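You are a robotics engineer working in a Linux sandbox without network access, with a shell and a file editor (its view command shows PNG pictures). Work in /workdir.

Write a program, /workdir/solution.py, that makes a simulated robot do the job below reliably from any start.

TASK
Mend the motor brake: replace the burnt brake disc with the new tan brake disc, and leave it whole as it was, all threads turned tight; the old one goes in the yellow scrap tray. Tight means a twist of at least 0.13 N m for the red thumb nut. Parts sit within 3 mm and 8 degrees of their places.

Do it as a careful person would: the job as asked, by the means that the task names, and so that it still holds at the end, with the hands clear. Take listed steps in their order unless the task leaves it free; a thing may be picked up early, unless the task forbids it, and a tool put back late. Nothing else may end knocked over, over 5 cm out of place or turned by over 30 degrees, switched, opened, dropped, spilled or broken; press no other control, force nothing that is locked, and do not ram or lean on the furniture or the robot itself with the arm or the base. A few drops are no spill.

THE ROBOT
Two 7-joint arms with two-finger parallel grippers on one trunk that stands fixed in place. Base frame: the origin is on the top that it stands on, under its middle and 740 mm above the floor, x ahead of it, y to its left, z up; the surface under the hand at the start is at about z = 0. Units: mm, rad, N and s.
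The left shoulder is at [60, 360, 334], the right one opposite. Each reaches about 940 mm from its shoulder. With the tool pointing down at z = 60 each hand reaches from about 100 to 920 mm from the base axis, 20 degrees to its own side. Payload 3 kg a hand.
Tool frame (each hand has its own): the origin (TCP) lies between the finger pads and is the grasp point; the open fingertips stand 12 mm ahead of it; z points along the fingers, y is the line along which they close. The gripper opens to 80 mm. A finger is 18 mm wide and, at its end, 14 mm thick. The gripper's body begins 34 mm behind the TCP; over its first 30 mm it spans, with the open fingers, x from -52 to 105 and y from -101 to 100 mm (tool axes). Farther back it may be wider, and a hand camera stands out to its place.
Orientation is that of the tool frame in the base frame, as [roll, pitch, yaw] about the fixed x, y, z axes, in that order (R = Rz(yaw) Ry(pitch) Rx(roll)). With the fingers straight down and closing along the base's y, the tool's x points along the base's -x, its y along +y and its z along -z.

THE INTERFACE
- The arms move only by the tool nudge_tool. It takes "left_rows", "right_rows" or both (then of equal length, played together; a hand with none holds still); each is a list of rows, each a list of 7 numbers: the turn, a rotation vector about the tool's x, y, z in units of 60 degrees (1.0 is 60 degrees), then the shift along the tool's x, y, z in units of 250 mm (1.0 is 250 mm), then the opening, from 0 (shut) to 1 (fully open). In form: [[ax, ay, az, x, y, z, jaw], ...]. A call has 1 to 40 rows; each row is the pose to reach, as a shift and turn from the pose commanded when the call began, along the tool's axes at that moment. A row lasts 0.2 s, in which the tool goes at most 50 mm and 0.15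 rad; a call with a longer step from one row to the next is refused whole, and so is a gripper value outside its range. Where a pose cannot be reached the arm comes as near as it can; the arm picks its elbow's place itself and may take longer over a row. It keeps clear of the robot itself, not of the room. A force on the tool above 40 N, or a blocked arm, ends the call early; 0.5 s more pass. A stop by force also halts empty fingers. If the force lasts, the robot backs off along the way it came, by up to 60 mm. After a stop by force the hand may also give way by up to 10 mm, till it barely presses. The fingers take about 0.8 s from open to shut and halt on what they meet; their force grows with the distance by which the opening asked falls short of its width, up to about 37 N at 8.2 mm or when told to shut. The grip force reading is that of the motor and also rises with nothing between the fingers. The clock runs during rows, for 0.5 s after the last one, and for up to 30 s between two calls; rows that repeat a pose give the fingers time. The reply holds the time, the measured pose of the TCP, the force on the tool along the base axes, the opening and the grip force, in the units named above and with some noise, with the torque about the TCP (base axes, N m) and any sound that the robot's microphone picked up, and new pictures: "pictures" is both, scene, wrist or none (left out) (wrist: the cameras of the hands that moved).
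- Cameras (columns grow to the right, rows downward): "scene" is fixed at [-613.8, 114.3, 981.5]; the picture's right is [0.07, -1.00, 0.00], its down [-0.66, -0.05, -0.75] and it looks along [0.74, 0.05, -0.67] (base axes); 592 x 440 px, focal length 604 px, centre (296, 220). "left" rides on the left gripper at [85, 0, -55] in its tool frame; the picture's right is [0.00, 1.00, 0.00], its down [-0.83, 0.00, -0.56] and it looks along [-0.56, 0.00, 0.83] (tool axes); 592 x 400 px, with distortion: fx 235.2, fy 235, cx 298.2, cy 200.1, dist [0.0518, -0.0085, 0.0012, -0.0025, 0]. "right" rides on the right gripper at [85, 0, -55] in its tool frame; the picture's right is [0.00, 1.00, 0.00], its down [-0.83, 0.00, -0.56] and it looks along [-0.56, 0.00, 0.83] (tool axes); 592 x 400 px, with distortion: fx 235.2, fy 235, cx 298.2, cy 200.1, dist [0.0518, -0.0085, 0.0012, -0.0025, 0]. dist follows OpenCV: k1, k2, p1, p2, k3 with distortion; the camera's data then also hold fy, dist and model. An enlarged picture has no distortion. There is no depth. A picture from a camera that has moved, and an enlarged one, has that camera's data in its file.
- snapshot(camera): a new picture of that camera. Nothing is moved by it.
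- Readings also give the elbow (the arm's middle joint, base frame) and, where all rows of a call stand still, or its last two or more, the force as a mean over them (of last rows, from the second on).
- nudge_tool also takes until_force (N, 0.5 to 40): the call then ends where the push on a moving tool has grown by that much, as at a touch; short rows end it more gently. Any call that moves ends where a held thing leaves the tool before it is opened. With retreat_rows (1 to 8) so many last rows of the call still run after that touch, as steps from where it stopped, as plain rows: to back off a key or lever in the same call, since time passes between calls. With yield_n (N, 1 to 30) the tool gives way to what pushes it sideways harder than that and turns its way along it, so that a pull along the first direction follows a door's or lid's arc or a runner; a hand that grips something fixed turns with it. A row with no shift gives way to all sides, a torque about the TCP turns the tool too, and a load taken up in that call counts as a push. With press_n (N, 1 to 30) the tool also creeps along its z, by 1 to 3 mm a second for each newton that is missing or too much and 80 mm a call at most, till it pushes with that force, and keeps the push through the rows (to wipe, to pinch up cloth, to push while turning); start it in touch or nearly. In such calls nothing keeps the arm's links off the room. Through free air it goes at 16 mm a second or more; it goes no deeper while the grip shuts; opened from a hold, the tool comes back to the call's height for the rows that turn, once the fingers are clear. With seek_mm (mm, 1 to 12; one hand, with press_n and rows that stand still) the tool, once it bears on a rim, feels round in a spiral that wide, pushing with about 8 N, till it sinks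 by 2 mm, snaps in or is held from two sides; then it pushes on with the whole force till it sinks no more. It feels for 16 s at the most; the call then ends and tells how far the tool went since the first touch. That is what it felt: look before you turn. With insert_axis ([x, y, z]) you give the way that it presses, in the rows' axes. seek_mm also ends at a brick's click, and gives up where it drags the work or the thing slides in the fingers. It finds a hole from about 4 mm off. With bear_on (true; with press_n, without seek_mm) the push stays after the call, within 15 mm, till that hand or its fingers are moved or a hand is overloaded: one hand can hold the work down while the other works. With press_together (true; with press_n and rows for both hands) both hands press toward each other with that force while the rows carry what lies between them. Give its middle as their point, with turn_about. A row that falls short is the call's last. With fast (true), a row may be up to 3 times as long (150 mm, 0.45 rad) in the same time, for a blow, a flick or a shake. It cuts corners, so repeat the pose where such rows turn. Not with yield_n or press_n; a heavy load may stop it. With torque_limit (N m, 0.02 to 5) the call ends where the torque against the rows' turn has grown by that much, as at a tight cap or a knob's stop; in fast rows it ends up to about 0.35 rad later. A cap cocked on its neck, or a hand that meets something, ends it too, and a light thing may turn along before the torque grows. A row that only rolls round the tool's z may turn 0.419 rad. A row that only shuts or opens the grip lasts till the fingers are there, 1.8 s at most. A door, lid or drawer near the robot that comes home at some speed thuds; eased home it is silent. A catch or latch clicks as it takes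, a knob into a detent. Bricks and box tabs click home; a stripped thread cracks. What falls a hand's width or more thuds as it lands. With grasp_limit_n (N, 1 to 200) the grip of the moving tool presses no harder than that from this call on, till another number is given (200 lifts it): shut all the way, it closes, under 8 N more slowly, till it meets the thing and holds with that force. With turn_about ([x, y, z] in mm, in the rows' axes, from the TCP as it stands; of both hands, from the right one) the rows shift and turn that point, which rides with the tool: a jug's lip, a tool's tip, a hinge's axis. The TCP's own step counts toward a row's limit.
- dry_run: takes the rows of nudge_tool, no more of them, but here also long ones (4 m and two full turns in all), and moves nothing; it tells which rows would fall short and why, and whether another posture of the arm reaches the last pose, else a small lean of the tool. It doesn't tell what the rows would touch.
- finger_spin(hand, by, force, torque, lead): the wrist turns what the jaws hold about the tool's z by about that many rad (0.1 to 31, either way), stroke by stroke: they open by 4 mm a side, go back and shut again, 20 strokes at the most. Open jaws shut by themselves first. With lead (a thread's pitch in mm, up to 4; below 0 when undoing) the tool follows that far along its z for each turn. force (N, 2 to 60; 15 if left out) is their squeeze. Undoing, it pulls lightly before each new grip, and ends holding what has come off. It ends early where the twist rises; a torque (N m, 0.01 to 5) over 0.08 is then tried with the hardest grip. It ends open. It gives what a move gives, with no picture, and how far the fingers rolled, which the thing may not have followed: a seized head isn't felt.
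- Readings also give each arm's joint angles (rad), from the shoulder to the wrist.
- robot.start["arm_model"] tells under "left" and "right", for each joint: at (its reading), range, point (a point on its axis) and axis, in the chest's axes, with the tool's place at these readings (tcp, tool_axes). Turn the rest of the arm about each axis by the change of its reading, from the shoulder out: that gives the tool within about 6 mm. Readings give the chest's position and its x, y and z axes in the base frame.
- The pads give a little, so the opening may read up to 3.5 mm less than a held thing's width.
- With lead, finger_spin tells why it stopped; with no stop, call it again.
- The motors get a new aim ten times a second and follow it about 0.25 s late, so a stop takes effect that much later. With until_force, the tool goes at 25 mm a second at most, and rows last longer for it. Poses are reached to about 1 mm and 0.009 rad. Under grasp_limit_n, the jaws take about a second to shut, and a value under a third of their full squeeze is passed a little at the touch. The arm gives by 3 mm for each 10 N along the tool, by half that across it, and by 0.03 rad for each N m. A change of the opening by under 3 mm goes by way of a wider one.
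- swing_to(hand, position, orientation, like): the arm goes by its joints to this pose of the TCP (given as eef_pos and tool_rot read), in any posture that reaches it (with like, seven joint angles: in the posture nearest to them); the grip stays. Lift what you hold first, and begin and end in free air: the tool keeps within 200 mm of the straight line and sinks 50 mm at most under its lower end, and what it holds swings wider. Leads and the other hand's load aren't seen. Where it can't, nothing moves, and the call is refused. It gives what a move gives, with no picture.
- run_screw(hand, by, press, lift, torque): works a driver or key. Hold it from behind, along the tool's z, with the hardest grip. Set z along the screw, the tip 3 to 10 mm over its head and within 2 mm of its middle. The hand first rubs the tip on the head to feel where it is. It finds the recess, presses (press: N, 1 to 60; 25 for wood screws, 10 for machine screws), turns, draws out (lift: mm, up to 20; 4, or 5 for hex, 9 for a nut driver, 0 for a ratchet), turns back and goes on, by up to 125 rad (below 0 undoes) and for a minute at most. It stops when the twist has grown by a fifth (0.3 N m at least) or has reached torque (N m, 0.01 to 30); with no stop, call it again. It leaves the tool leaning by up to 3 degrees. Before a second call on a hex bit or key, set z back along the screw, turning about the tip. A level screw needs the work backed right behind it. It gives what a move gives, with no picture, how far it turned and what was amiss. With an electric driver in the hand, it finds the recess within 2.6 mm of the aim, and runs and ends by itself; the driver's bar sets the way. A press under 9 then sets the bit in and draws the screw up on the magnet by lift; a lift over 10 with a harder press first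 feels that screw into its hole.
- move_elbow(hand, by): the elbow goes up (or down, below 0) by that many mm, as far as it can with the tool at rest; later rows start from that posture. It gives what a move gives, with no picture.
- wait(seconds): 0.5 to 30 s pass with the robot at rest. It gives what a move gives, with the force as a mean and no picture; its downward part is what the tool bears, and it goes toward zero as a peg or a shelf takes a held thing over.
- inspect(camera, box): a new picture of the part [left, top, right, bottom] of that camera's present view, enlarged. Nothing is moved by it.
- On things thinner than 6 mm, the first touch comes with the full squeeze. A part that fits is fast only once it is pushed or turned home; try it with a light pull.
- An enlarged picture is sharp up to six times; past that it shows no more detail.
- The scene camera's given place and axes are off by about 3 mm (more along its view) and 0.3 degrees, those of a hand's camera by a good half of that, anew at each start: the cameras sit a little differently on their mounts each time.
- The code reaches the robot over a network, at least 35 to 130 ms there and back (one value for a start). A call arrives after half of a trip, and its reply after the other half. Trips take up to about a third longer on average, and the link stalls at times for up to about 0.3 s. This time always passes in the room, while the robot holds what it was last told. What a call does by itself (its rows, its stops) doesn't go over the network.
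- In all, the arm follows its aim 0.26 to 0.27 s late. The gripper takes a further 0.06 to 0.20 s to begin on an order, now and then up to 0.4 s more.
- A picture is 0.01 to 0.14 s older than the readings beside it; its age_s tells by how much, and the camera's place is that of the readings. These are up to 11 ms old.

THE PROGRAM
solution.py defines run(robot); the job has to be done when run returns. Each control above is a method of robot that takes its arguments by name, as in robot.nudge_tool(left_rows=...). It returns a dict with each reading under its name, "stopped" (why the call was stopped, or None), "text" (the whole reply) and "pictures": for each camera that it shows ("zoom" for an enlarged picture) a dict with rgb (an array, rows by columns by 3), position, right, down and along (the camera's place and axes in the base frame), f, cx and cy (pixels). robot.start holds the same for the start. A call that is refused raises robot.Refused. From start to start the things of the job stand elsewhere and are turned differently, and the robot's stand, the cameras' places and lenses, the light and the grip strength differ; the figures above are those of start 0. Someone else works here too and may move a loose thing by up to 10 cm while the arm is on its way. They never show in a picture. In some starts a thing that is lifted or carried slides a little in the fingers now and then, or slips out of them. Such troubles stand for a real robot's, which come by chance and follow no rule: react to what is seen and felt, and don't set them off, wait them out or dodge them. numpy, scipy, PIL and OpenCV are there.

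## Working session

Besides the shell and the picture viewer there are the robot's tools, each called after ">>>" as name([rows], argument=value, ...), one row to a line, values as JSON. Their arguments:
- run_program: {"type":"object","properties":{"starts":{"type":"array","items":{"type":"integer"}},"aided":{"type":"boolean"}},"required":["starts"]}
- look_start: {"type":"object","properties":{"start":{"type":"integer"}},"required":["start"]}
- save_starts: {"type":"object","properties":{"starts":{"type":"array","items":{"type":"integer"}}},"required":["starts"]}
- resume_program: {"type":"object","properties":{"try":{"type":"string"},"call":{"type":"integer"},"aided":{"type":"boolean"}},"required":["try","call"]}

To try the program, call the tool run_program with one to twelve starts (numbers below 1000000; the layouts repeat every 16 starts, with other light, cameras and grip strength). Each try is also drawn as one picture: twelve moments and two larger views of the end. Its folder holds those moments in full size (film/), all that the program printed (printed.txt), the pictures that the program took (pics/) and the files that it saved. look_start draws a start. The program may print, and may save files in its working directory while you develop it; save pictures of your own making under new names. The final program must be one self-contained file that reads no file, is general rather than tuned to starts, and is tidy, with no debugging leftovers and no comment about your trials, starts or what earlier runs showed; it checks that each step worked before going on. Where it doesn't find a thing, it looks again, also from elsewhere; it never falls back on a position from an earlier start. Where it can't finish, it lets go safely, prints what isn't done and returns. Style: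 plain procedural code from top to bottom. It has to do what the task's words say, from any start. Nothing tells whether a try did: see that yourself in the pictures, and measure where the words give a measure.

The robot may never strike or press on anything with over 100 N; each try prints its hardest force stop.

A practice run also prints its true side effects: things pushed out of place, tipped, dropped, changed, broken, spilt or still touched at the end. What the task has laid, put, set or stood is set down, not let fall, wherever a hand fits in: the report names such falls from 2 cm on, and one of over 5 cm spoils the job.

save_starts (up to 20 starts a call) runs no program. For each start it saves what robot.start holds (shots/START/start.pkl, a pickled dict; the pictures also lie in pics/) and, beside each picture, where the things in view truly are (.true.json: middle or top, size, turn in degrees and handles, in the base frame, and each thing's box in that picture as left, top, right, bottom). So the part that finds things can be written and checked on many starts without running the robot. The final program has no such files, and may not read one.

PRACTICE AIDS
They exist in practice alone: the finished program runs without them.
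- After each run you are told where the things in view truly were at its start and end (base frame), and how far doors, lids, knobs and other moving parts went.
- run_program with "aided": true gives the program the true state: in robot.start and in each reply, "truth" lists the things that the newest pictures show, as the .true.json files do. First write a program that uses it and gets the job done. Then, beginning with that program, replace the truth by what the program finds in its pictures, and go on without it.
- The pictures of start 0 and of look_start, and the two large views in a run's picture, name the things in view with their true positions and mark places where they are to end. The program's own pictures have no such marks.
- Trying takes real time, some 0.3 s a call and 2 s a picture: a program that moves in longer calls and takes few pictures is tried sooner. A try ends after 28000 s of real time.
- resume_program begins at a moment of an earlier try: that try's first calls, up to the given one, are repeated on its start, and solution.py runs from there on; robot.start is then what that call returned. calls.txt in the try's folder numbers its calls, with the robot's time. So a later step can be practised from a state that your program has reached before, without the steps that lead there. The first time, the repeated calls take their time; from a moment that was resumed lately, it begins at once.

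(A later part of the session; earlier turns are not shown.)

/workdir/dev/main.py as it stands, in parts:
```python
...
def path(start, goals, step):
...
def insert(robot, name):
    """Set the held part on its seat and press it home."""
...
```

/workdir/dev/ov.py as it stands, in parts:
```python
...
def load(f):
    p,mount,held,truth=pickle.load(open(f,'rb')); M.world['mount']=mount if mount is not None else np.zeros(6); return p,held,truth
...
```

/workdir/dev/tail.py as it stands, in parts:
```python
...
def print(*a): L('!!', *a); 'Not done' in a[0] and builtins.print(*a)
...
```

```bash
cd /workdir; sed -n 901,1400p dev/main.py; cat dev/tail.py; cat dev/build.py; cat dev/ed.py; cat dev/ov.py; cat dev/sum.sh
```

```text
    reach_nut(robot, name, 1)
    for _ in range(4):
        turn_against(robot, name, 0.28)
        turn_against(robot, name, 0.28)
        if turn_against(robot, name, 0.18) < 0.25:
            places[name] = seats[name].copy()
            set_jaws(robot, PARTS["nut"]["opening"])
            move(robot, raised(hand(), 30))
            return
    raise RuntimeError(f"{name} does not get tight")


# ---------------------------------------------------------------- the job

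def make_room(robot):
    """Lift both hands and stand the left arm aside."""
    note(robot.nudge_tool(left_rows=[[0, 0, 0, 0, 0, -0.16 * k, 1] for k in (1, 2, 3)],
                          right_rows=[[0, 0, 0, 0, 0, -0.12 * k, 1] for k in (1, 2, 3)]))
    aside = solids["left arm"][0] + 480 * heading(1.65)[:2]
    note(robot.swing_to(hand="left", position=[*aside, 620], orientation=[np.pi, 0, 1.65 - np.pi],
                        like=[-1.65, -0.1, 0, 1.5, 0, 1.8, 0]))


def survey(robot):
    """Find the bare bench, the tray, the brake and the new disc."""
    overhead = lookouts(robot)
    map_bench([dict(robot.start["pictures"][side]) for side in ("left", "right")] + overhead)
    locate_tray(robot, overhead)
    brake = spot("brake", overhead)
    if brake is None:
        raise RuntimeError("the brake is nowhere to be seen")
    seats["cover"] = np.array([*brake, PARTS["cover"]["seat"], 0])
    places["cover"] = seats["cover"].copy()
    solids["brake"] = solid(brake, 72, 130)
    disc = spot("disc", overhead, [world["tray"], solids["brake"]])
    if disc is not None:
        places["disc"] = np.array([*disc, 0, 0])


def take_off(robot, name):
    if not held:
        pick(robot, name)
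    if name == "cover" and held_place()[2] > 40:
        seats[name] = held_place() * [1, 1, 0, 1] + [0, 0, PARTS[name]["seat"], 0]
    park(robot)


def measure_brake(robot):
    """Find the open brake's axis and studs, and with them the error of the camera's mount."""
    centre, pictures = seats["cover"][:3] * [1, 1, 0], []
    set_jaws(robot, 80)
    for swing, aside, height in ((1.6, 60, 215), (3.0, 80, 165), (1.0, 85, 160), (-0.2, 60, 270), (-1.4, 70, 175)):
        yaw = bearing(centre) + swing
        approach(robot, [np.array([*(centre + (85 - aside) * heading(yaw) + height * UP), yaw, 0])], 0)
        pictures.append(zoom(robot, centre + 100 * UP, 76))
    values, at = level_view(pictures[0], "red", centre + 102 * UP, np.eye(3), 62)
    yaw = np.angle(np.sum((values > 0.22) * np.exp(3j * np.angle(at)))) / 3
    outline = [ring(9.75, 93.3, 103.3, "red", STUD_RADIUS * heading(k * THIRD)) for k in range(3)]
    outline += [ring(23.85, 108, 109.8, "dark"), ring(10.85, 109.8, 124.1, "light")]
    spread = [5, 5, 0, 0, 0, 0.1, 1.7, 1.7, 1.7, 0.003, 0.003, 0.003]
    centre, axes, share = fit_outline(pictures, outline, centre, turn("z", yaw), spread, 4)
    if share < 0.6:
        world["mount"] = np.zeros(6)
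        raise RuntimeError("the open brake does not look as it should")
    yaw = np.arctan2(axes[1, 0], axes[0, 0])
    solids.update(brake=solid(centre, 68, 78), foot=solid(centre, 82, 12), shaft=solid(centre, 10, 122))
    seats["cover"][:2] = centre[:2]
    for name in ("wheel", "plate", "burnt disc"):
        seats[name] = np.array([*centre[:2], PARTS[kind_of(name)]["seat"], yaw])
    for k, name in enumerate(NUTS):
        seats[name] = np.array([*(centre + STUD_RADIUS * heading(yaw + k * THIRD))[:2], PARTS["nut"]["seat"], 0])
        solids[f"stud {k}"] = solid(seats[name], 7, 105)
    places.update({name: seat.copy() for name, seat in seats.items() if name != "cover"})
    world["fixed"] = ["brake", "foot", "shaft", "stud 0", "stud 1", "stud 2"]


def measure_square(robot):
    """Find how the shaft's square is turned, from the hole of the disc on it."""
    seat, pictures = seats["burnt disc"], []
    for swing in (1.4, 0.6, -0.2):
        yaw = bearing(seat) + swing
        approach(robot, [np.array([*(seat[:3] + 65 * heading(yaw) + 100 * UP), yaw, 0])], 0)
        pictures.append(zoom(robot, seat[:3] + 18 * UP, 20))
    seats["disc"] = np.array([*seat[:3], square_turn(pictures, seat[:3], np.eye(3))])


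def tray_poses(pose_at, leans):
    """Poses pose_at(spot, yaw, lean) for spots about the middle of the tray's floor."""
    middle, _, _, axes, _, _ = world["tray"]
    spots = [np.array([*(middle + axes @ shift), 4]) for shift in ((0, 0), (14, 0), (-14, 0), (0, 14), (0, -14))]
    return [pose for at in spots
            for pose in free_poses(lambda *angles: pose_at(at, *angles), 38, ["burnt disc"], leans, bearing(at))]


def scrap_old_disc(robot):
    name = "burnt disc"
    if name not in places and not held:
        places[name] = search(robot, name)
    if not held and in_tray(places[name]):
        return
    if not held:
        plans = tray_poses(lambda *plan: grip_pose("burnt", *plan), LEANS)
        pick(robot, name, sorted(LEANS, key=lambda lean: abs(lean - plans[0][4])) if plans else LEANS)
    for _ in range(4):
        before = world["tray"][0]
        pose = approach(robot, tray_poses(carry_pose, [held["lean"] + lean for lean in LEANS[:5]]), 125)
        locate_tray(robot, [look(robot)])
        if np.linalg.norm(world["tray"][0] - before) < 10:
            move(robot, raised(pose, 35), step=15)
            if lower(robot, pose):
                release(robot)
                move(robot, raised(hand(), 70))
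                del places[name]
                places[name] = search(robot, name)
                if in_tray(places[name]):
                    return
                break
    raise RuntimeError("the burnt disc is not in the tray")


def pick_upright(robot, name, yaw=None):
    """Take a fresh hold of a part with the hand upright, by way of a free spot if it stands in a tight one."""
    for _ in range(3):
        if held:
            park(robot)
        pick(robot, name, yaw=yaw)
        if abs(held["lean"]) < 0.05:
            return
    raise RuntimeError(f"the {name} cannot be taken upright")


def refit(robot, name):
    pick_upright(robot, name)
    insert(robot, name)
    release(robot)
    height = feel_height(robot, name)
    places[name] = seats[name] + [0, 0, max(height, 0), 0]
    if abs(height) > 1.5:
        raise RuntimeError(f"the {name} is not on its seat")


def refit_nut(robot, name):
    if on_brake(name):
        reach_nut(robot, name, 1)
    else:
        pick_upright(robot, name, stroke_middle(name))
        set_on_stud(robot, name)
    run_down(robot, name)


def withdraw(robot):
    """Set down what is still held, open the hand and lift it clear."""
    if held:
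        move(robot, raised(hand(), -hand()[2]), step=3, until_force=4)
        release(robot)
    set_jaws(robot, min(now["right_grip_width"] + 10, 80))
    move(robot, raised(hand(), max(260 - hand()[2], 0)))


JOB = [
    ("make room", make_room),
    ("look the bench over", survey),
    ("take off the cover", take_off, "cover"),
    ("measure the brake", measure_brake),
    ("take off the code wheel", take_off, "wheel"),
    *[(f"take off {name}", take_off, name) for name in NUTS],
    ("take off the pressure plate", take_off, "plate"),
    ("measure the shaft's square", measure_square),
    ("put the burnt disc in the tray", scrap_old_disc),
    ("fit the new disc", refit, "disc"),
    ("refit the pressure plate", refit, "plate"),
    *[(f"refit {name}", refit_nut, name) for name in NUTS],
    *[(f"tighten {name}", tighten, name) for name in NUTS],
    ("refit the code wheel", refit, "wheel"),
    ("refit the cover", refit, "cover"),
]


def attempt(robot, text, step, *arguments):
    """Do one step of the job, beginning it anew after a trouble; tell whether it got done."""
    for _ in range(5):
        try:
            step(robot, *arguments)
            return True
        except (RuntimeError, robot.Refused) as trouble:
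            print(f"{text}: {trouble}")
            if not held:
                withdraw(robot)
    return False


def begin(robot):
    note(robot.start)
    left, right = (np.add(robot.start["arm_model"][side]["point"][0], now["chest position"])[:2] for side in ("left", "right"))
    world.update(shoulder=right, mount=np.zeros(6), opening=80, lens=keep(robot.start, "right"), occupied=[], misses=[], fixed=["brake"])
    solids.update({"mast": solid((0, 0), 45, 100), "left arm": solid(left, 60, 400)})


def run(robot):
    begin(robot)
    for done, entry in enumerate(JOB):
        if not attempt(robot, *entry):
            print("Not done:", ", ".join(text for text, *_ in JOB[done:]))
            break
    withdraw(robot)


# ======================= development hooks =======================
import pickle, base64, zlib, time, builtins, traceback, functools
np.set_printoptions(precision=2, suppress=True, linewidth=200)
_log = open('log.txt', 'w'); _n = [CALL0]; _depth = [0]; _wall = [1e9]
def L(*a): builtins.print((f"{_n[0]:4d} {now.get('time', 0):6.1f} " + ' '.join(str(x) for x in a)).replace('array', '').replace('np.float64', '').replace('np.', '').replace('  ', ' ').replace('  ', ' ').replace('(right hand): the force on the tool changed by as much as', 'touch'), file=_log, flush=True)
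def print(*a): L('!!', *a); 'Not done' in a[0] and builtins.print(*a)
def T(r, names=None):
    t = r.get('truth'); t = t['things'] if isinstance(t, dict) else t
    return [x for x in t or [] if not names or any(n in x['name'] for n in names)]
class Proxy:
    def __init__(s, r): s.r = r; s.start = r.start; s.Refused = r.Refused
    def __getattr__(s, k):
        def f(**kw):
            _n[0] += 1
            r = getattr(s.r, k)(**kw)
            if k == 'dry_run':
                if 'every row' not in r['text']: L('dry', r['text'][28:120])
                return r
            e = r.get('right_elbow')
            if e: _wall[0] = min(_wall[0], (844 - e[0] + e[1]) / 1.414)
            snd = {a: b for a, b in r.items() if 'sound' in a or 'heard' in a or 'micro' in a}
            if r.get('stopped') or snd or (VERBOSE and k == 'nudge_tool'):
                L('  >', len(kw.get('right_rows', [])), {a: b for a, b in kw.items() if 'rows' not in a}, (r.get('stopped') or '').replace('(right hand): the force on the tool changed by as much as', 'touch').replace('(right hand): ', '')[:60], snd or '', r['right_eef_pos'], 'F', r['right_contact_force'], 'T', r['right_wrist_torque'][2], [x['yaw'] for x in T(r, ['thumb']) if np.linalg.norm(np.subtract(x['centre'][:2], r['right_eef_pos'][:2])) < 4], 'w', r['right_grip_width'])
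            if k == 'move_elbow': L('elbow', now['right_elbow'], '->', e, 'tcp', np.subtract(r['right_eef_pos'], now['right_eef_pos']))
            if k == 'inspect':
                xs = [x for x in T(r) if 'centre' in x and np.linalg.norm(np.array(x['centre'][:2]) - now['right_eef_pos'][:2]) < 25]
                if xs: L('  true', [(x['name'].split()[-1], x['centre'], x.get('yaw'), x.get('tilt')) for x in xs])
            return r
        return f
def _trace(name, show=lambda a, r: r):
    fn = globals()[name]
    @functools.wraps(fn)
    def g(*a, **k):
        _depth[0] += 1
        try: r = fn(*a, **k)
        finally: _depth[0] -= 1
        L(name, show(a, r)); return r
    globals()[name] = g
_trace('fit_outline', lambda a, r: (r[0], np.degrees(Rotation.from_matrix(r[1]).as_rotvec()), round(r[2], 2)))
NAMES = {'cover': 'cover', 'wheel': 'wheel', 'nut': 'thumb', 'plate': 'plate', 'disc': 'tan brake', 'burnt': 'burnt'}
def truly():
    if not held: return ''
    p = held_place(); xs = [x for x in T(now, [NAMES[kind_of(held['name'])]])]
    if not xs: return 'unseen'
    mid = p[:3] + tool()[1] @ held['axes'] @ [10 * 0, 0, PARTS[kind_of(held['name'])]['height'] / 2]
    x = min(xs, key=lambda x: np.linalg.norm(x['centre'] - mid))
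    return 'HELD', held['name'], (x['centre'] - mid).round(1), x.get('tilt'), now['right_grip_width']
_trace('approach', lambda a, r: (r, 'q', np.round(now['right_joint angles'], 1), truly()))
_trace('turn_against', lambda a, r: (a[1:], round(r, 2), now['right_wrist_torque'][2], now['right_grip_force'])); _trace('rise_over'); _trace('search'); _trace('feel_height', lambda a, r: (a[1], round(r, 1))); _trace('lower', lambda a, r: (r, hand()[2] - a[1][2])); _trace('comes_off', lambda a, r: (r, now['right_contact_force']))
_trace('square_turn', lambda a, r: np.degrees(r)); _trace('locate_tray', lambda a, r: world['tray'][0])
_trace('grasp', lambda a, r: (a[1], held['at'], now['right_grip_width'], now['right_grip_force'], now['right_contact_force']))
_trace('feel_in', lambda a, r: hand() - a[1]); _trace('measure_brake', lambda a, r: (world['mount'] * [1, 1, 1, 1e3, 1e3, 1e3], seats['plate']))
_pics = [0]; _keep = keep
def keep(reply, name):
    p = _keep(reply, name); _pics[0] += 1
    pickle.dump((dict(p), world.get('mount'), dict(held), T(reply)), open(f'pic_{_n[0]:04d}.pkl', 'wb')); return p
_play = play
def play(robot, rows, **options):
    name, z0 = held.get('name'), hand()
    try: return _play(robot, rows, **options)
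    except RuntimeError:
        at = hand(); L('SLIP', name, 'from', z0, 'at', at)
        robot.wait(seconds=0.7); r = robot.snapshot(camera='scene'); xs = T(r, [NAMES[kind_of(name)]]); L('LANDED', name, [(x['centre'], x['yaw'], x['tilt']) for x in xs])
        raise
def run(robot):
    robot = Proxy(robot); t0 = time.time()
    if STATE:
        note(robot.start)
        for d, v in zip((world, solids, places, seats, held), pickle.loads(zlib.decompress(base64.b64decode(STATE)))): d.update(v)
    else: begin(robot)
    try:
        if EXTRA: return extra(robot)
        for i, entry in enumerate(JOB):
            if i < FIRST or i > LAST: continue
            L('=====', i, entry[0], f'real {time.time() - t0:.0f} wall {_wall[0]:.0f}')
            if not attempt(robot, *entry): print('Not done:', entry[0]); break
            pickle.dump((_n[0], (world, solids, places, seats, held)), open(f'state_{i + 1}.pkl', 'wb'))
        withdraw(robot); L('===== end', f'real {time.time() - t0:.0f} wall {_wall[0]:.0f}')
    except Exception: L(traceback.format_exc()); builtins.print('CRASH')
"""build.py [clean] [state=runs/x/state_k.pkl] [last=k] [first=k] [v] [extra=file]"""
import sys,pickle,zlib,base64,numpy as np
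a=dict((x.split('=')+[1])[:2] for x in sys.argv[1:])
s=open('/workdir/dev/main.py').read()
if 'clean' not in a:
    st,call,first='',0,0
    if 'state' in a:
        call,d=pickle.load(open(a['state'],'rb')); first=int(a['state'].split('state_')[1][:-4])
        for k in('room','edge'): d[0][k]=d[0][k].round().astype(np.int16)
        d[0]['lens']={k:v for k,v in d[0]['lens'].items() if k not in('warm','cool','light','dark','red')}; d[0]['lens']['rgb']=np.zeros_like(d[0]['lens']['rgb'])
        st=base64.b64encode(zlib.compress(pickle.dumps(d,protocol=4),9)).decode(); print('resume at call',call,'step',first)
    s+=f"\n\nSTATE={st!r}\nCALL0={call}\nFIRST={a.get('first',first)}\nLAST={a.get('last',99)}\nVERBOSE={'v' in a}\nTRUTH={'truth' in a}\nEXTRA={'extra' in a}\n"+open('/workdir/dev/tail.py').read()
    if 'extra' in a: s+=open(a['extra']).read()
open('/workdir/solution.py','w').write(s); compile(s,'s','exec'); print(len(s))
import re
P='/workdir/dev/main.py'
class Ed:
    def __init__(s): s.t=open(P).read()
    def rep(s,a,b):
        assert s.t.count(a)==1,(s.t.count(a),a); s.t=s.t.replace(a,b)
    def fn(s,name,new):
        m=re.search(r'^def '+name+r'\(.*?(?=^\S|\Z)',s.t[0:],re.S|re.M)
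        i=m.start(); j=re.search(r'\n\n\n|\Z',s.t[i:]).start()+i
        s.t=s.t[:i]+new.strip('\n')+s.t[j:] if new else s.t[:i]+s.t[j+3:]
    def save(s): compile(s.t,'m','exec'); open(P,'w').write(s.t.rstrip('\n')+'\n')
"""offline helpers: M = main module; load(pkl); overlay"""
import sys,pickle,importlib.util,numpy as np,cv2
from PIL import Image
spec=importlib.util.spec_from_file_location('M','/workdir/dev/main.py'); M=importlib.util.module_from_spec(spec); spec.loader.exec_module(M)
np.set_printoptions(precision=2,suppress=True,linewidth=200)
def load(f):
    p,mount,held,truth=pickle.load(open(f,'rb')); M.world['mount']=mount if mount is not None else np.zeros(6); return p,held,truth
def state(f):
    n,d=pickle.load(open(f,'rb'))
    for a,b in zip((M.world,M.solids,M.places,M.seats,M.held),d): a.clear(); a.update(b)
    return n
def overlay(p,outline=(),origin=None,axes=None,k=2,span=0.9):
    im=cv2.resize(p['rgb'],None,fx=k,fy=k,interpolation=cv2.INTER_CUBIC)
    for c in outline:
        pts=M.silhouette(c,origin,axes,M.camera_frame(p)[0])[0]; px=M.project(p,pts)
        e,ac,sh,fo=M.find_edges(p,c,origin,axes,span)
        for a,b,s,f in zip(px,e,sh,fo):
            if s: cv2.circle(im,tuple(int(v) for v in (a+.5)*k),2,(255,0,255),-1)
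            if f: cv2.circle(im,tuple(int(v) for v in (b+.5)*k),1,(0,255,0),-1)
    return im
def sheet(ims,cols,out='/workdir/pics/m.png'):
    h=max(i.shape[0] for i in ims); w=max(i.shape[1] for i in ims); rows=(len(ims)+cols-1)//cols
    W=np.zeros((h*rows,w*cols,3),np.uint8)
    for i,im in enumerate(ims): W[h*(i//cols):h*(i//cols)+im.shape[0],w*(i%cols):w*(i%cols)+im.shape[1]]=im
    Image.fromarray(W).save(out)
if __name__=='__main__':
    cols=int(sys.argv[1]); ims=[]
    for f in sys.argv[2:]:
        im=load(f)[0]['rgb'].copy(); cv2.putText(im,f.split('/')[-2][-12:]+' '+f[-8:-4],(4,14),0,.5,(255,0,255),1); ims.append(im)
    sheet(ims,cols)
#!/bin/bash
# one-glance summary of a run's logs
for d in /workdir/runs/$1_start*; do echo "## ${d##*start}: $(grep ===== $d/log.txt | tail -2 | cut -c1-70 | tr '\n' ' ')"; grep -E "SLIP|LANDED|!!|Traceback|Error|blocked" $d/log.txt | cut -c1-${2:-150} | awk '{k=$0; sub(/^ *[0-9]+ [0-9.]+ /,"",k); if(k!=p) print; p=k}' | head -${3:-8}; done
```

```bash
cd /workdir; ls runs | tr '\n' ' '; echo; grep -H -E "SLIP|LANDED" runs/*/log.txt | sed 's/runs\///; s/\/log.txt//' | cut -c1-220
```

```text
002_start0 003_start0 004_start0 005_start0 006_start0 007_start0 008_start0 009_start0 010_start1 010_start12 010_start13 010_start14 010_start4 010_start5 011_start0 012_start0 013_start0 014_start0 015_start0 016_start1 016_start10 016_start11 016_start12 016_start13 016_start14 016_start15 016_start2 016_start3 016_start4 016_start5 016_start7 017_start15 018_start4 019_start0 019_start6 019_start8 019_start9 020_start0 020_start6 020_start8 020_start9 021_start0 021_start6 021_start8 021_start9 022_start0 022_start6 022_start8 022_start9 023_start0 023_start8 023_start9 024_start8 025_start0 025_start3 025_start8 025_start9 026_start0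 026_start1 026_start10 026_start11 026_start12 026_start13 026_start2 026_start3 026_start4 026_start5 026_start6 026_start7 027_start10 027_start11 027_start12 027_start14 027_start15 027_start2 027_start3 027_start4 027_start8 028_start2 029_start15 029_start16 029_start17 029_start21 029_start22 029_start23 029_start27 029_start29 029_start3 029_start30 029_start4 029_start9 030_start3 
026_start11: 240 495.0 SLIP disc old from [163.6 -26.8 148.6 0.91 -0.01] at [163.8 -27.6 61.4 0.91 0. ]
026_start11: 242 495.7 LANDED disc old [([154.0, -21.0, 14.0], -141.0, 0)]
027_start11: 25 32.3 SLIP cover from [490.3 245.1 107.4 1.38 0.01] at [492.4 244.5 91.4 1.38 0.01]
027_start11: 27 32.3 LANDED cover [([491.0, 232.0, 39.0], -136.0, 0)]
027_start11: 166 312.0 SLIP nut 2 from [346.2 170.7 50.6 2.89 0. ] at [351.3 168.4 26.3 2.9 0.01]
027_start11: 168 312.0 LANDED nut 2 [([313.0, 6.0, 7.0], -115.0, 0), ([347.0, 171.0, 7.0], -22.0, 0), ([175.0, 104.0, 98.0], -135.0, 0)]
027_start11: 272 503.2 SLIP disc from [ 94.4 138.3 23.3 0.53 -0.12] at [178.3 64.3 141.9 0.6 -0.12]
027_start11: 274 503.2 LANDED disc [([94.0, 145.0, 10.0], 26.0, 0)]
027_start4: 26 28.4 SLIP cover from [294.4 187.9 145.1 1.34 -0.01] at [324. 127.3 228.7 1.33 -0.01]
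027_start4: 28 28.4 LANDED cover [([294.0, 188.0, 113.0], -131.0, 0)]
029_start16: 260 494.7 SLIP disc from [348.7 -83. 20.8 2.24 -0. ] at [348.5 -75.1 169.5 2.24 -0. ]
029_start16: 262 494.7 LANDED disc [([352.0, -82.0, 10.0], -156.0, 0)]
029_start17: 25 28.7 SLIP cover from [222.2 113.5 144.5 1.41 0. ] at [265.7 58.9 227.2 1.36 -0. ]
029_start17: 27 28.7 LANDED cover [([215.0, 119.0, 114.0], -132.0, 4)]
029_start23: 186 404.1 SLIP nut 3 from [245.7 174.1 114.2 4.24 0. ] at [182.3 125.5 139.5 3.15 0.01]
029_start23: 188 404.1 LANDED nut 3 [([404.0, 97.0, 7.0], -86.0, 0), ([403.0, 269.0, 7.0], 27.0, 0), ([109.0, 88.0, 7.0], 18.0, 180)]
```

```bash
cd /workdir; ls runs/029_start17/*.pkl | tr '\n' ' '; echo; ls runs/029_start9/*.pkl | sed 's/.*\///' | tr '\n' ' '; echo; grep -n "=====" runs/029_start9/log.txt | cut -c1-80
```

```text
runs/029_start17/pic_0000.pkl runs/029_start17/pic_0005.pkl runs/029_start17/pic_0008.pkl runs/029_start17/pic_0011.pkl runs/029_start17/pic_0014.pkl runs/029_start17/pic_0018.pkl runs/029_start17/pic_0021.pkl runs/029_start17/pic_0033.pkl runs/029_start17/pic_0036.pkl runs/029_start17/pic_0037.pkl runs/029_start17/pic_0041.pkl runs/029_start17/pic_0044.pkl runs/029_start17/pic_0047.pkl runs/029_start17/pic_0050.pkl runs/029_start17/pic_0051.pkl runs/029_start17/pic_0052.pkl runs/029_start17/pic_0053.pkl runs/029_start17/pic_0054.pkl runs/029_start17/pic_0058.pkl runs/029_start17/pic_0064.pkl runs/029_start17/pic_0065.pkl runs/029_start17/pic_0070.pkl runs/029_start17/pic_0073.pkl runs/029_start17/pic_0076.pkl runs/029_start17/pic_0079.pkl runs/029_start17/pic_0080.pkl runs/029_start17/pic_0084.pkl runs/029_start17/pic_0087.pkl runs/029_start17/pic_0090.pkl runs/029_start17/pic_0093.pkl runs/029_start17/pic_0129.pkl runs/029_start17/pic_0133.pkl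 runs/029_start17/pic_0136.pkl runs/029_start17/pic_0139.pkl runs/029_start17/pic_0142.pkl runs/029_start17/pic_0146.pkl runs/029_start17/pic_0149.pkl runs/029_start17/pic_0150.pkl runs/029_start17/pic_0154.pkl runs/029_start17/pic_0157.pkl runs/029_start17/pic_0160.pkl runs/029_start17/pic_0163.pkl runs/029_start17/pic_0164.pkl runs/029_start17/pic_0165.pkl runs/029_start17/pic_0169.pkl runs/029_start17/pic_0172.pkl runs/029_start17/pic_0175.pkl runs/029_start17/pic_0178.pkl runs/029_start17/pic_0179.pkl runs/029_start17/pic_0183.pkl runs/029_start17/pic_0186.pkl runs/029_start17/pic_0189.pkl runs/029_start17/pic_0192.pkl runs/029_start17/pic_0196.pkl runs/029_start17/pic_0208.pkl runs/029_start17/pic_0209.pkl runs/029_start17/pic_0213.pkl runs/029_start17/pic_0216.pkl runs/029_start17/pic_0219.pkl runs/029_start17/pic_0222.pkl runs/029_start17/pic_0225.pkl runs/029_start17/pic_0229.pkl runs/029_start17/pic_0230.pkl runs/029_start17/pic_0234.pkl runs/029_start17/pic_0237.pkl runs/029_start17/pic_0240.pkl runs/029_start17/pic_0243.pkl runs/029_start17/pic_0244.pkl runs/029_start17/pic_0248.pkl runs/029_start17/pic_0249.pkl runs/029_start17/pic_0250.pkl runs/029_start17/pic_0254.pkl runs/029_start17/pic_0260.pkl runs/029_start17/pic_0261.pkl runs/029_start17/pic_0266.pkl runs/029_start17/pic_0269.pkl runs/029_start17/pic_0272.pkl runs/029_start17/pic_0275.pkl runs/029_start17/pic_0276.pkl runs/029_start17/pic_0277.pkl runs/029_start17/pic_0281.pkl runs/029_start17/pic_0284.pkl runs/029_start17/pic_0287.pkl runs/029_start17/pic_0290.pkl runs/029_start17/pic_0294.pkl runs/029_start17/pic_0297.pkl runs/029_start17/pic_0298.pkl runs/029_start17/pic_0302.pkl runs/029_start17/pic_0305.pkl runs/029_start17/pic_0308.pkl runs/029_start17/pic_0311.pkl runs/029_start17/pic_0312.pkl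 runs/029_start17/pic_0316.pkl runs/029_start17/pic_0319.pkl runs/029_start17/pic_0322.pkl runs/029_start17/pic_0325.pkl runs/029_start17/pic_0329.pkl runs/029_start17/pic_0343.pkl runs/029_start17/pic_0347.pkl runs/029_start17/pic_0351.pkl runs/029_start17/pic_0354.pkl runs/029_start17/pic_0357.pkl runs/029_start17/pic_0360.pkl runs/029_start17/pic_0361.pkl runs/029_start17/pic_0365.pkl runs/029_start17/pic_0368.pkl runs/029_start17/pic_0371.pkl runs/029_start17/pic_0374.pkl runs/029_start17/pic_0377.pkl runs/029_start17/pic_0380.pkl runs/029_start17/pic_0381.pkl runs/029_start17/pic_0385.pkl runs/029_start17/pic_0388.pkl runs/029_start17/pic_0391.pkl runs/029_start17/pic_0394.pkl runs/029_start17/pic_0395.pkl runs/029_start17/pic_0396.pkl runs/029_start17/pic_0397.pkl runs/029_start17/pic_0398.pkl runs/029_start17/pic_0402.pkl runs/029_start17/pic_0408.pkl runs/029_start17/pic_0409.pkl runs/029_start17/pic_0414.pkl runs/029_start17/pic_0417.pkl runs/029_start17/pic_0420.pkl runs/029_start17/pic_0423.pkl runs/029_start17/state_1.pkl runs/029_start17/state_2.pkl 
pic_0000.pkl pic_0005.pkl pic_0008.pkl pic_0011.pkl pic_0014.pkl pic_0018.pkl pic_0021.pkl pic_0035.pkl pic_0039.pkl pic_0043.pkl pic_0047.pkl pic_0051.pkl pic_0215.pkl pic_0218.pkl pic_0221.pkl pic_0230.pkl pic_0237.pkl pic_0242.pkl pic_0260.pkl pic_0278.pkl pic_0324.pkl pic_0373.pkl pic_0483.pkl pic_0501.pkl state_1.pkl state_10.pkl state_11.pkl state_12.pkl state_13.pkl state_14.pkl state_15.pkl state_16.pkl state_17.pkl state_18.pkl state_19.pkl state_2.pkl state_20.pkl state_21.pkl state_3.pkl state_4.pkl state_5.pkl state_6.pkl state_7.pkl state_8.pkl state_9.pkl 
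1: 0 0.0 ===== 0 make room real 0 wall 1000000000
3: 2 4.6 ===== 1 look the bench over real 4 wall 284
21: 14 14.9 ===== 2 take off the cover real 26 wall 284
42: 30 40.4 ===== 3 measure the brake real 54 wall 284
64: 51 63.1 ===== 4 take off the code wheel real 86 wall 284
79: 63 83.9 ===== 5 take off nut 1 real 109 wall 284
128: 108 196.7 ===== 6 take off nut 2 real 299 wall 270
177: 153 308.1 ===== 7 take off nut 3 real 481 wall 192
226: 198 420.4 ===== 8 take off the pressure plate real 642 wall 192
242: 211 441.2 ===== 9 measure the shaft's square real 665 wall 192
251: 221 450.7 ===== 10 put the burnt disc in the tray real 677 wall 192
278: 237 473.5 ===== 11 fit the new disc real 705 wall 192
302: 255 507.3 ===== 12 refit the pressure plate real 744 wall 192
325: 273 539.6 ===== 13 refit nut 1 real 782 wall 192
378: 320 661.1 ===== 14 refit nut 2 real 933 wall 192
432: 368 789.7 ===== 15 refit nut 3 real 1102 wall 192
486: 416 913.1 ===== 16 tighten nut 1 real 1271 wall 192
510: 436 942.4 ===== 17 tighten nut 2 real 1316 wall 192
534: 456 978.3 ===== 18 tighten nut 3 real 1377 wall 192
560: 478 1012.1 ===== 19 refit the code wheel real 1437 wall 192
583: 496 1041.1 ===== 20 refit the cover real 1482 wall 192
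608: 516 1075.4 ===== end real 1521 wall 192
```

```bash
cd /workdir; python3 dev/ov.py 3 runs/029_start9/pic_00{21,35,39,47}.pkl runs/029_start9/pic_0{215,242,260,278,483}.pkl
```

```text
(no output)
```

View /workdir/pics/m.png

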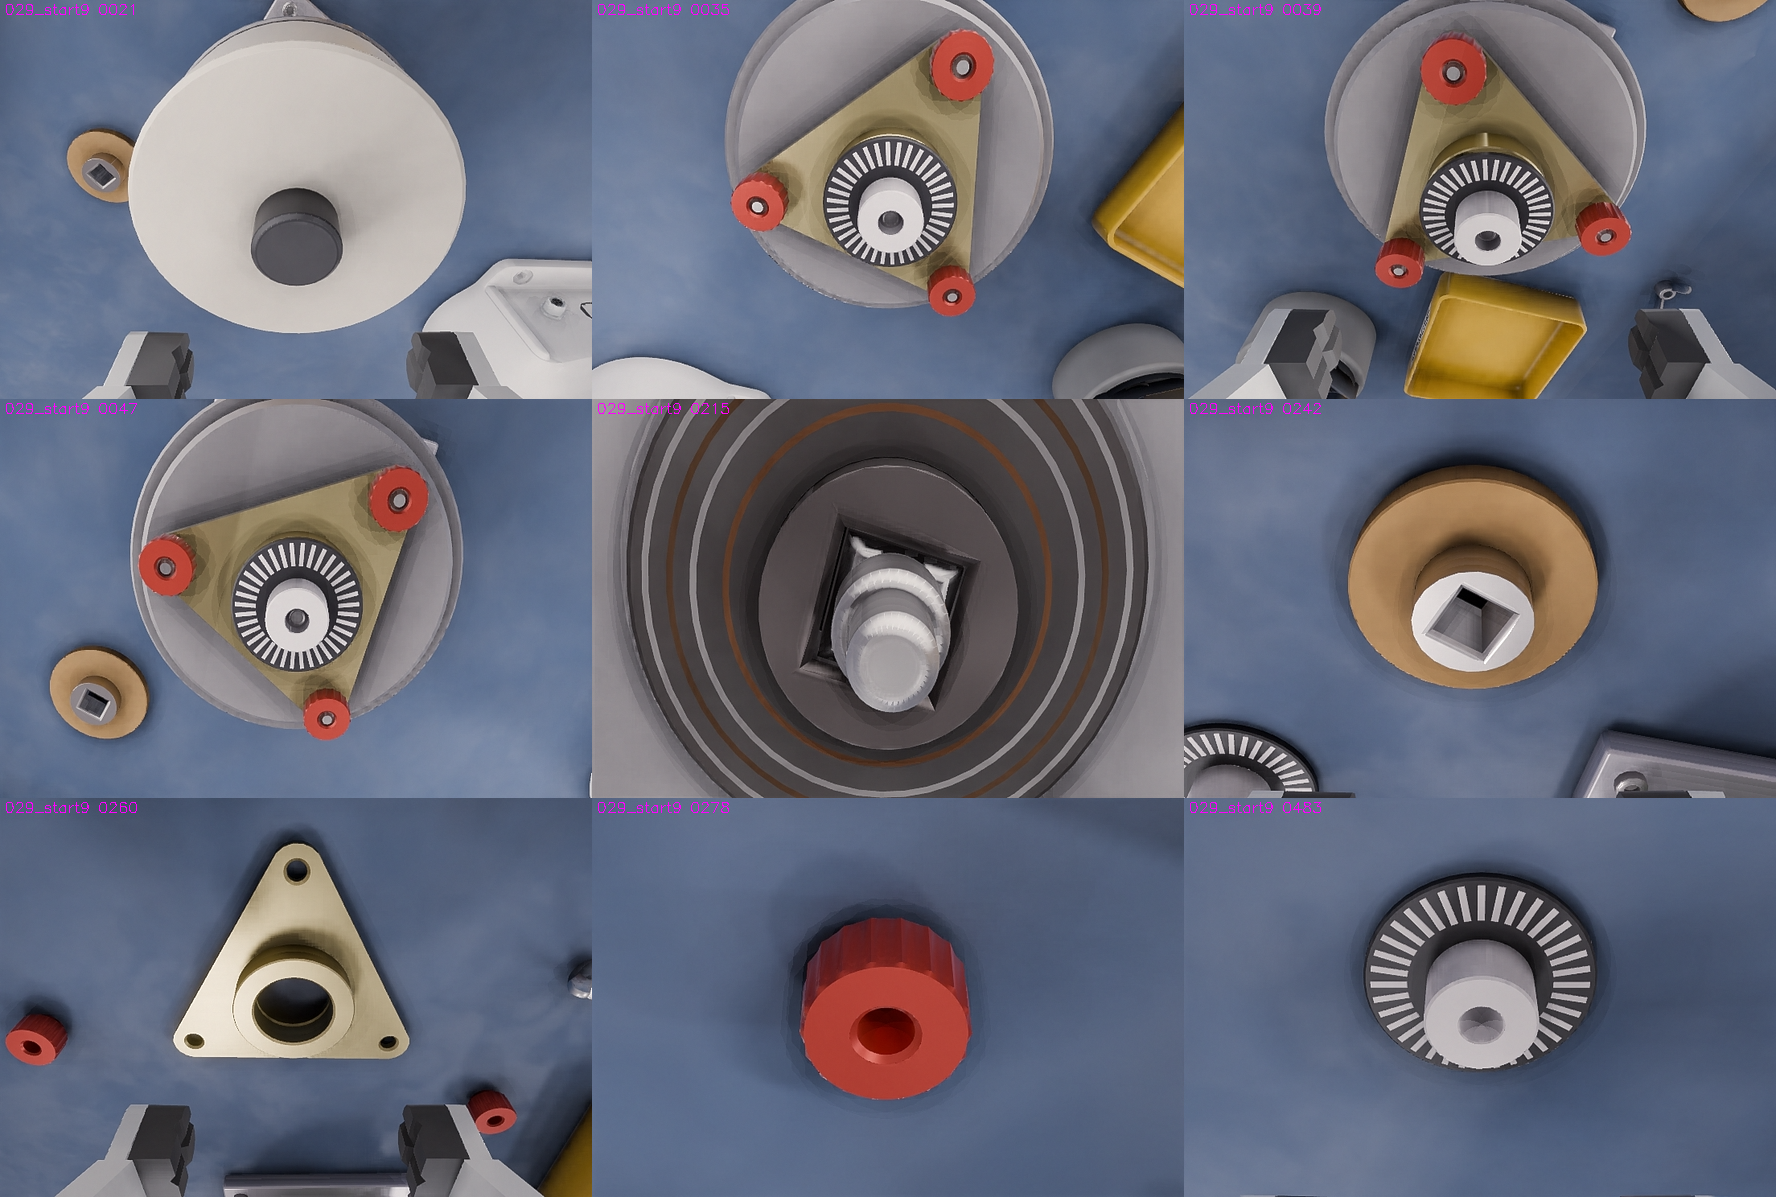

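```bash
cd /workdir; python3 - <<'E'
import sys; sys.path.insert(0,'dev')
from ov import *
p,h,t=load('runs/029_start17/pic_0036.pkl')
for x in t: print(x)
print({k:v for k,v in p.items() if k!='rgb'})
E
ls runs/029_start23/pic_0[12]*.pkl | sed 's/.*\///' | tr '\n' ' '; grep -n -A25 "SLIP" runs/029_start23/log.txt | cut -c1-220; python3 - <<'E'
import pickle
s=pickle.load(open('/workdir/shots/0/start.pkl','rb'))
print(s['arm_model']['right'])
E
```

```text
{'name': 'tan brake disc', 'centre': [112.0, 230.0, 10.0], 'size': [56.0, 56.0, 19.0], 'yaw': -65.0, 'tilt': 0, 'foot_top_z': [0.0, 19.0]}
{'name': 'brake cover', 'centre': [215.0, 119.0, 114.0], 'size': [135.0, 135.0, 79.0], 'yaw': -132.0, 'tilt': 4, 'foot_top_z': [68.0, 160.0]}
{'name': 'brk scrap', 'top': [131.0, -74.0, 4.0], 'size': [134.0, 114.0], 'yaw': -135.0}
{'name': 'wing nut', 'centre': [285.0, -87.0, 10.0], 'size': [38.0, 12.0, 19.0], 'yaw': -147.0, 'tilt': 0, 'foot_top_z': [0.0, 19.0]}
{'name': 'yellow scrap tray', 'centre': [131.0, -74.0, 15.0], 'size': [140.0, 120.0, 30.0], 'yaw': -135.0, 'tilt': 0, 'foot_top_z': [0.0, 30.0]}
{'name': 'leaflet', 'centre': [653.0, 84.0, 133.0], 'size': [420.0, 193.0, 265.0], 'yaw': -142.0, 'tilt': 0, 'foot_top_z': [0.0, 265.0]}
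{'position': array([223. , 114.5, 273.2]), 'right': array([-0.99,  0.14, -0.  ]), 'down': array([0.13, 0.97, 0.2 ]), 'along': array([ 0.03,  0.19, -0.98]), 'f': 356.4, 'cx': 293.1, 'cy': 271.0, 'age_s': 0.12, 'tool': (array([230.1, 171.6, 189.4]), array([[-0.13, -0.99, -0.05],
       [-0.91,  0.14, -0.39],
       [ 0.39,  0.  , -0.92]])), 'opening': 60.6}
pic_0202.pkl pic_0206.pkl pic_0214.pkl pic_0242.pkl pic_0245.pkl pic_0248.pkl pic_0257.pkl pic_0264.pkl pic_0268.pkl pic_0286.pkl 211: 186 404.1 SLIP nut 3 from [245.7 174.1 114.2 4.24 0. ] at [182.3 125.5 139.5 3.15 0.01]
212- 188 404.1 LANDED nut 3 [([404.0, 97.0, 7.0], -86.0, 0), ([403.0, 269.0, 7.0], 27.0, 0), ([109.0, 88.0, 7.0], 18.0, 180)]
213- 188 404.1 !! take off nut 3: the nut 3 slipped out of the fingers
214- 189 404.1 > 1 {} [182.5, 125.6, 139.5] F [-0.1, -0.1, 0.3] T 0.01 [] w 10.2
215- 190 407.1 > 5 {} [183.0, 127.6, 259.7] F [-0.1, 1.2, -0.8] T 0.01 [] w 10.2
216- 191 408.8 > 1 {} [183.0, 127.7, 259.6] F [-0.6, -0.4, 0.2] T -0.01 [] w 27.0
217- 192 409.8 > 1 {} [183.0, 127.7, 259.6] F [0.3, -0.4, -0.3] T 0.04 [] w 27.0
218- 194 410.6 > 7 {} [247.1, 174.2, 141.6] F [-0.5, -0.6, 0.4] T -0.03 [] w 27.0
219- 194 412.8 approach (([245.49, 174.16, 111.7 , 2.57, 0. ]), 'q', ([ 0.5, 0.5, 0.8, 2.1, -0.5, 0.7, -1. ]), '')
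220- 195 412.8 > 8 {'until_force': 6} [244.0, 172.5, 112.2] F [0.4, -0.8, -0.1] T -0.01 [] w 27.0
221- 196 415.0 > 1 {} [244.2, 172.4, 112.4] F [0.1, 0.1, -0.2] T 0.02 [] w 27.0
222- 197 415.9 > 1 {} [245.4, 174.7, 111.0] F [0.7, -0.9, 0.5] T -0.03 [] w 27.0
223- 198 416.7 > 1 {} [246.0, 174.8, 111.6] F [1.4, 0.0, 0.8] T -0.02 [] w 5.5
224- 198 417.9 !! take off nut 3: nut 3 is not on its stud
225- 199 417.9 > 1 {} [245.9, 174.8, 111.5] F [0.2, -0.4, -0.6] T 0.03 [] w 15.2
226- 200 419.0 > 5 {} [247.4, 175.7, 260.6] F [0.3, 0.1, 0.2] T -0.02 [] w 15.2
227- 201 420.6 > 1 {} [247.4, 175.8, 260.3] F [-0.2, -1.4, 0.5] T 0.0 [] w 27.4
228- 202 421.7 search [111.4 87.8 0. 0. ]
229- 204 421.7 > 10 {} [110.6, 88.2, 75.1] F [-0.2, 0.5, -0.4] T 0.0 [18.0] w 27.4
230- 205 424.9 > 1 {} [110.8, 87.6, 74.9] F [-0.6, 0.0, -0.9] T 0.01 [18.0] w 27.4
231- 205 425.7 approach (([111.4 , 87.8 , 14.5 , 2.94, 0. ]), 'q', ([ 0.6, 0.4, 0.8, 2.5, -0.7, 0.4, -1. ]), '')
232- 206 425.7 true [('nut', [109.0, 88.0, 7.0], 18.0, 180)]
233- 206 425.7 fit_outline (([109.82, 86.6 , 0. ]), ([0., 0., 0.]), (0.55))
234- 207 425.7 dry row 5, 6, 7 (row 5: the arm would meet the robot's body; short by 8.0 mm and 0.035 rad; no 
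235- 209 425.7 > 10 {} [264.3, 172.9, 163.8] F [-0.2, -0.9, 0.4] T -0.01 [] w 27.4
236- 210 428.8 elbow [216.2, -237.4, 595.2] -> [170.3, -216.9, 607.9] tcp [0.3 0.2 0.3]
{'at': [0.63949, 0.32847, 0.08081, 1.64183, -0.02827, 1.17251, 0.72728], 'range': [[-2.86234, 2.86234], [-1.72788, 1.72788], [-2.86234, 2.86234], [0.10472, 3.03687], [-2.86234, 2.86234], [-0.57596, 3.12414], [-3.64774, 2.07694]], 'point': [[60.0, -360.0, 0.0], [60.0, -360.0, 0.0], [141.8, -299.2, 299.1], [200.3, -247.4, 272.6], [490.2, 7.4, 199.7], [490.2, 7.4, 199.7], [555.9, 65.9, 92.7]], 'axis': [[0.0, 0.0, 1.0], [-0.5968, 0.8024, 0.0], [0.2588, 0.1925, 0.9466], [-0.6562, 0.7542, 0.026], [0.6887, 0.6126, -0.3878], [-0.6646, 0.7472, -0.0001], [0.0, -0.0001, -1.0]], 'slides': [False, False, False, False, False, False, False], 'tcp': [555.9, 65.9, -7.3], 'tool_axes': [[-1.0, 0.0003, 0.0], [0.0003, 1.0, -0.0001], [0.0, -0.0001, -1.0]]}
```

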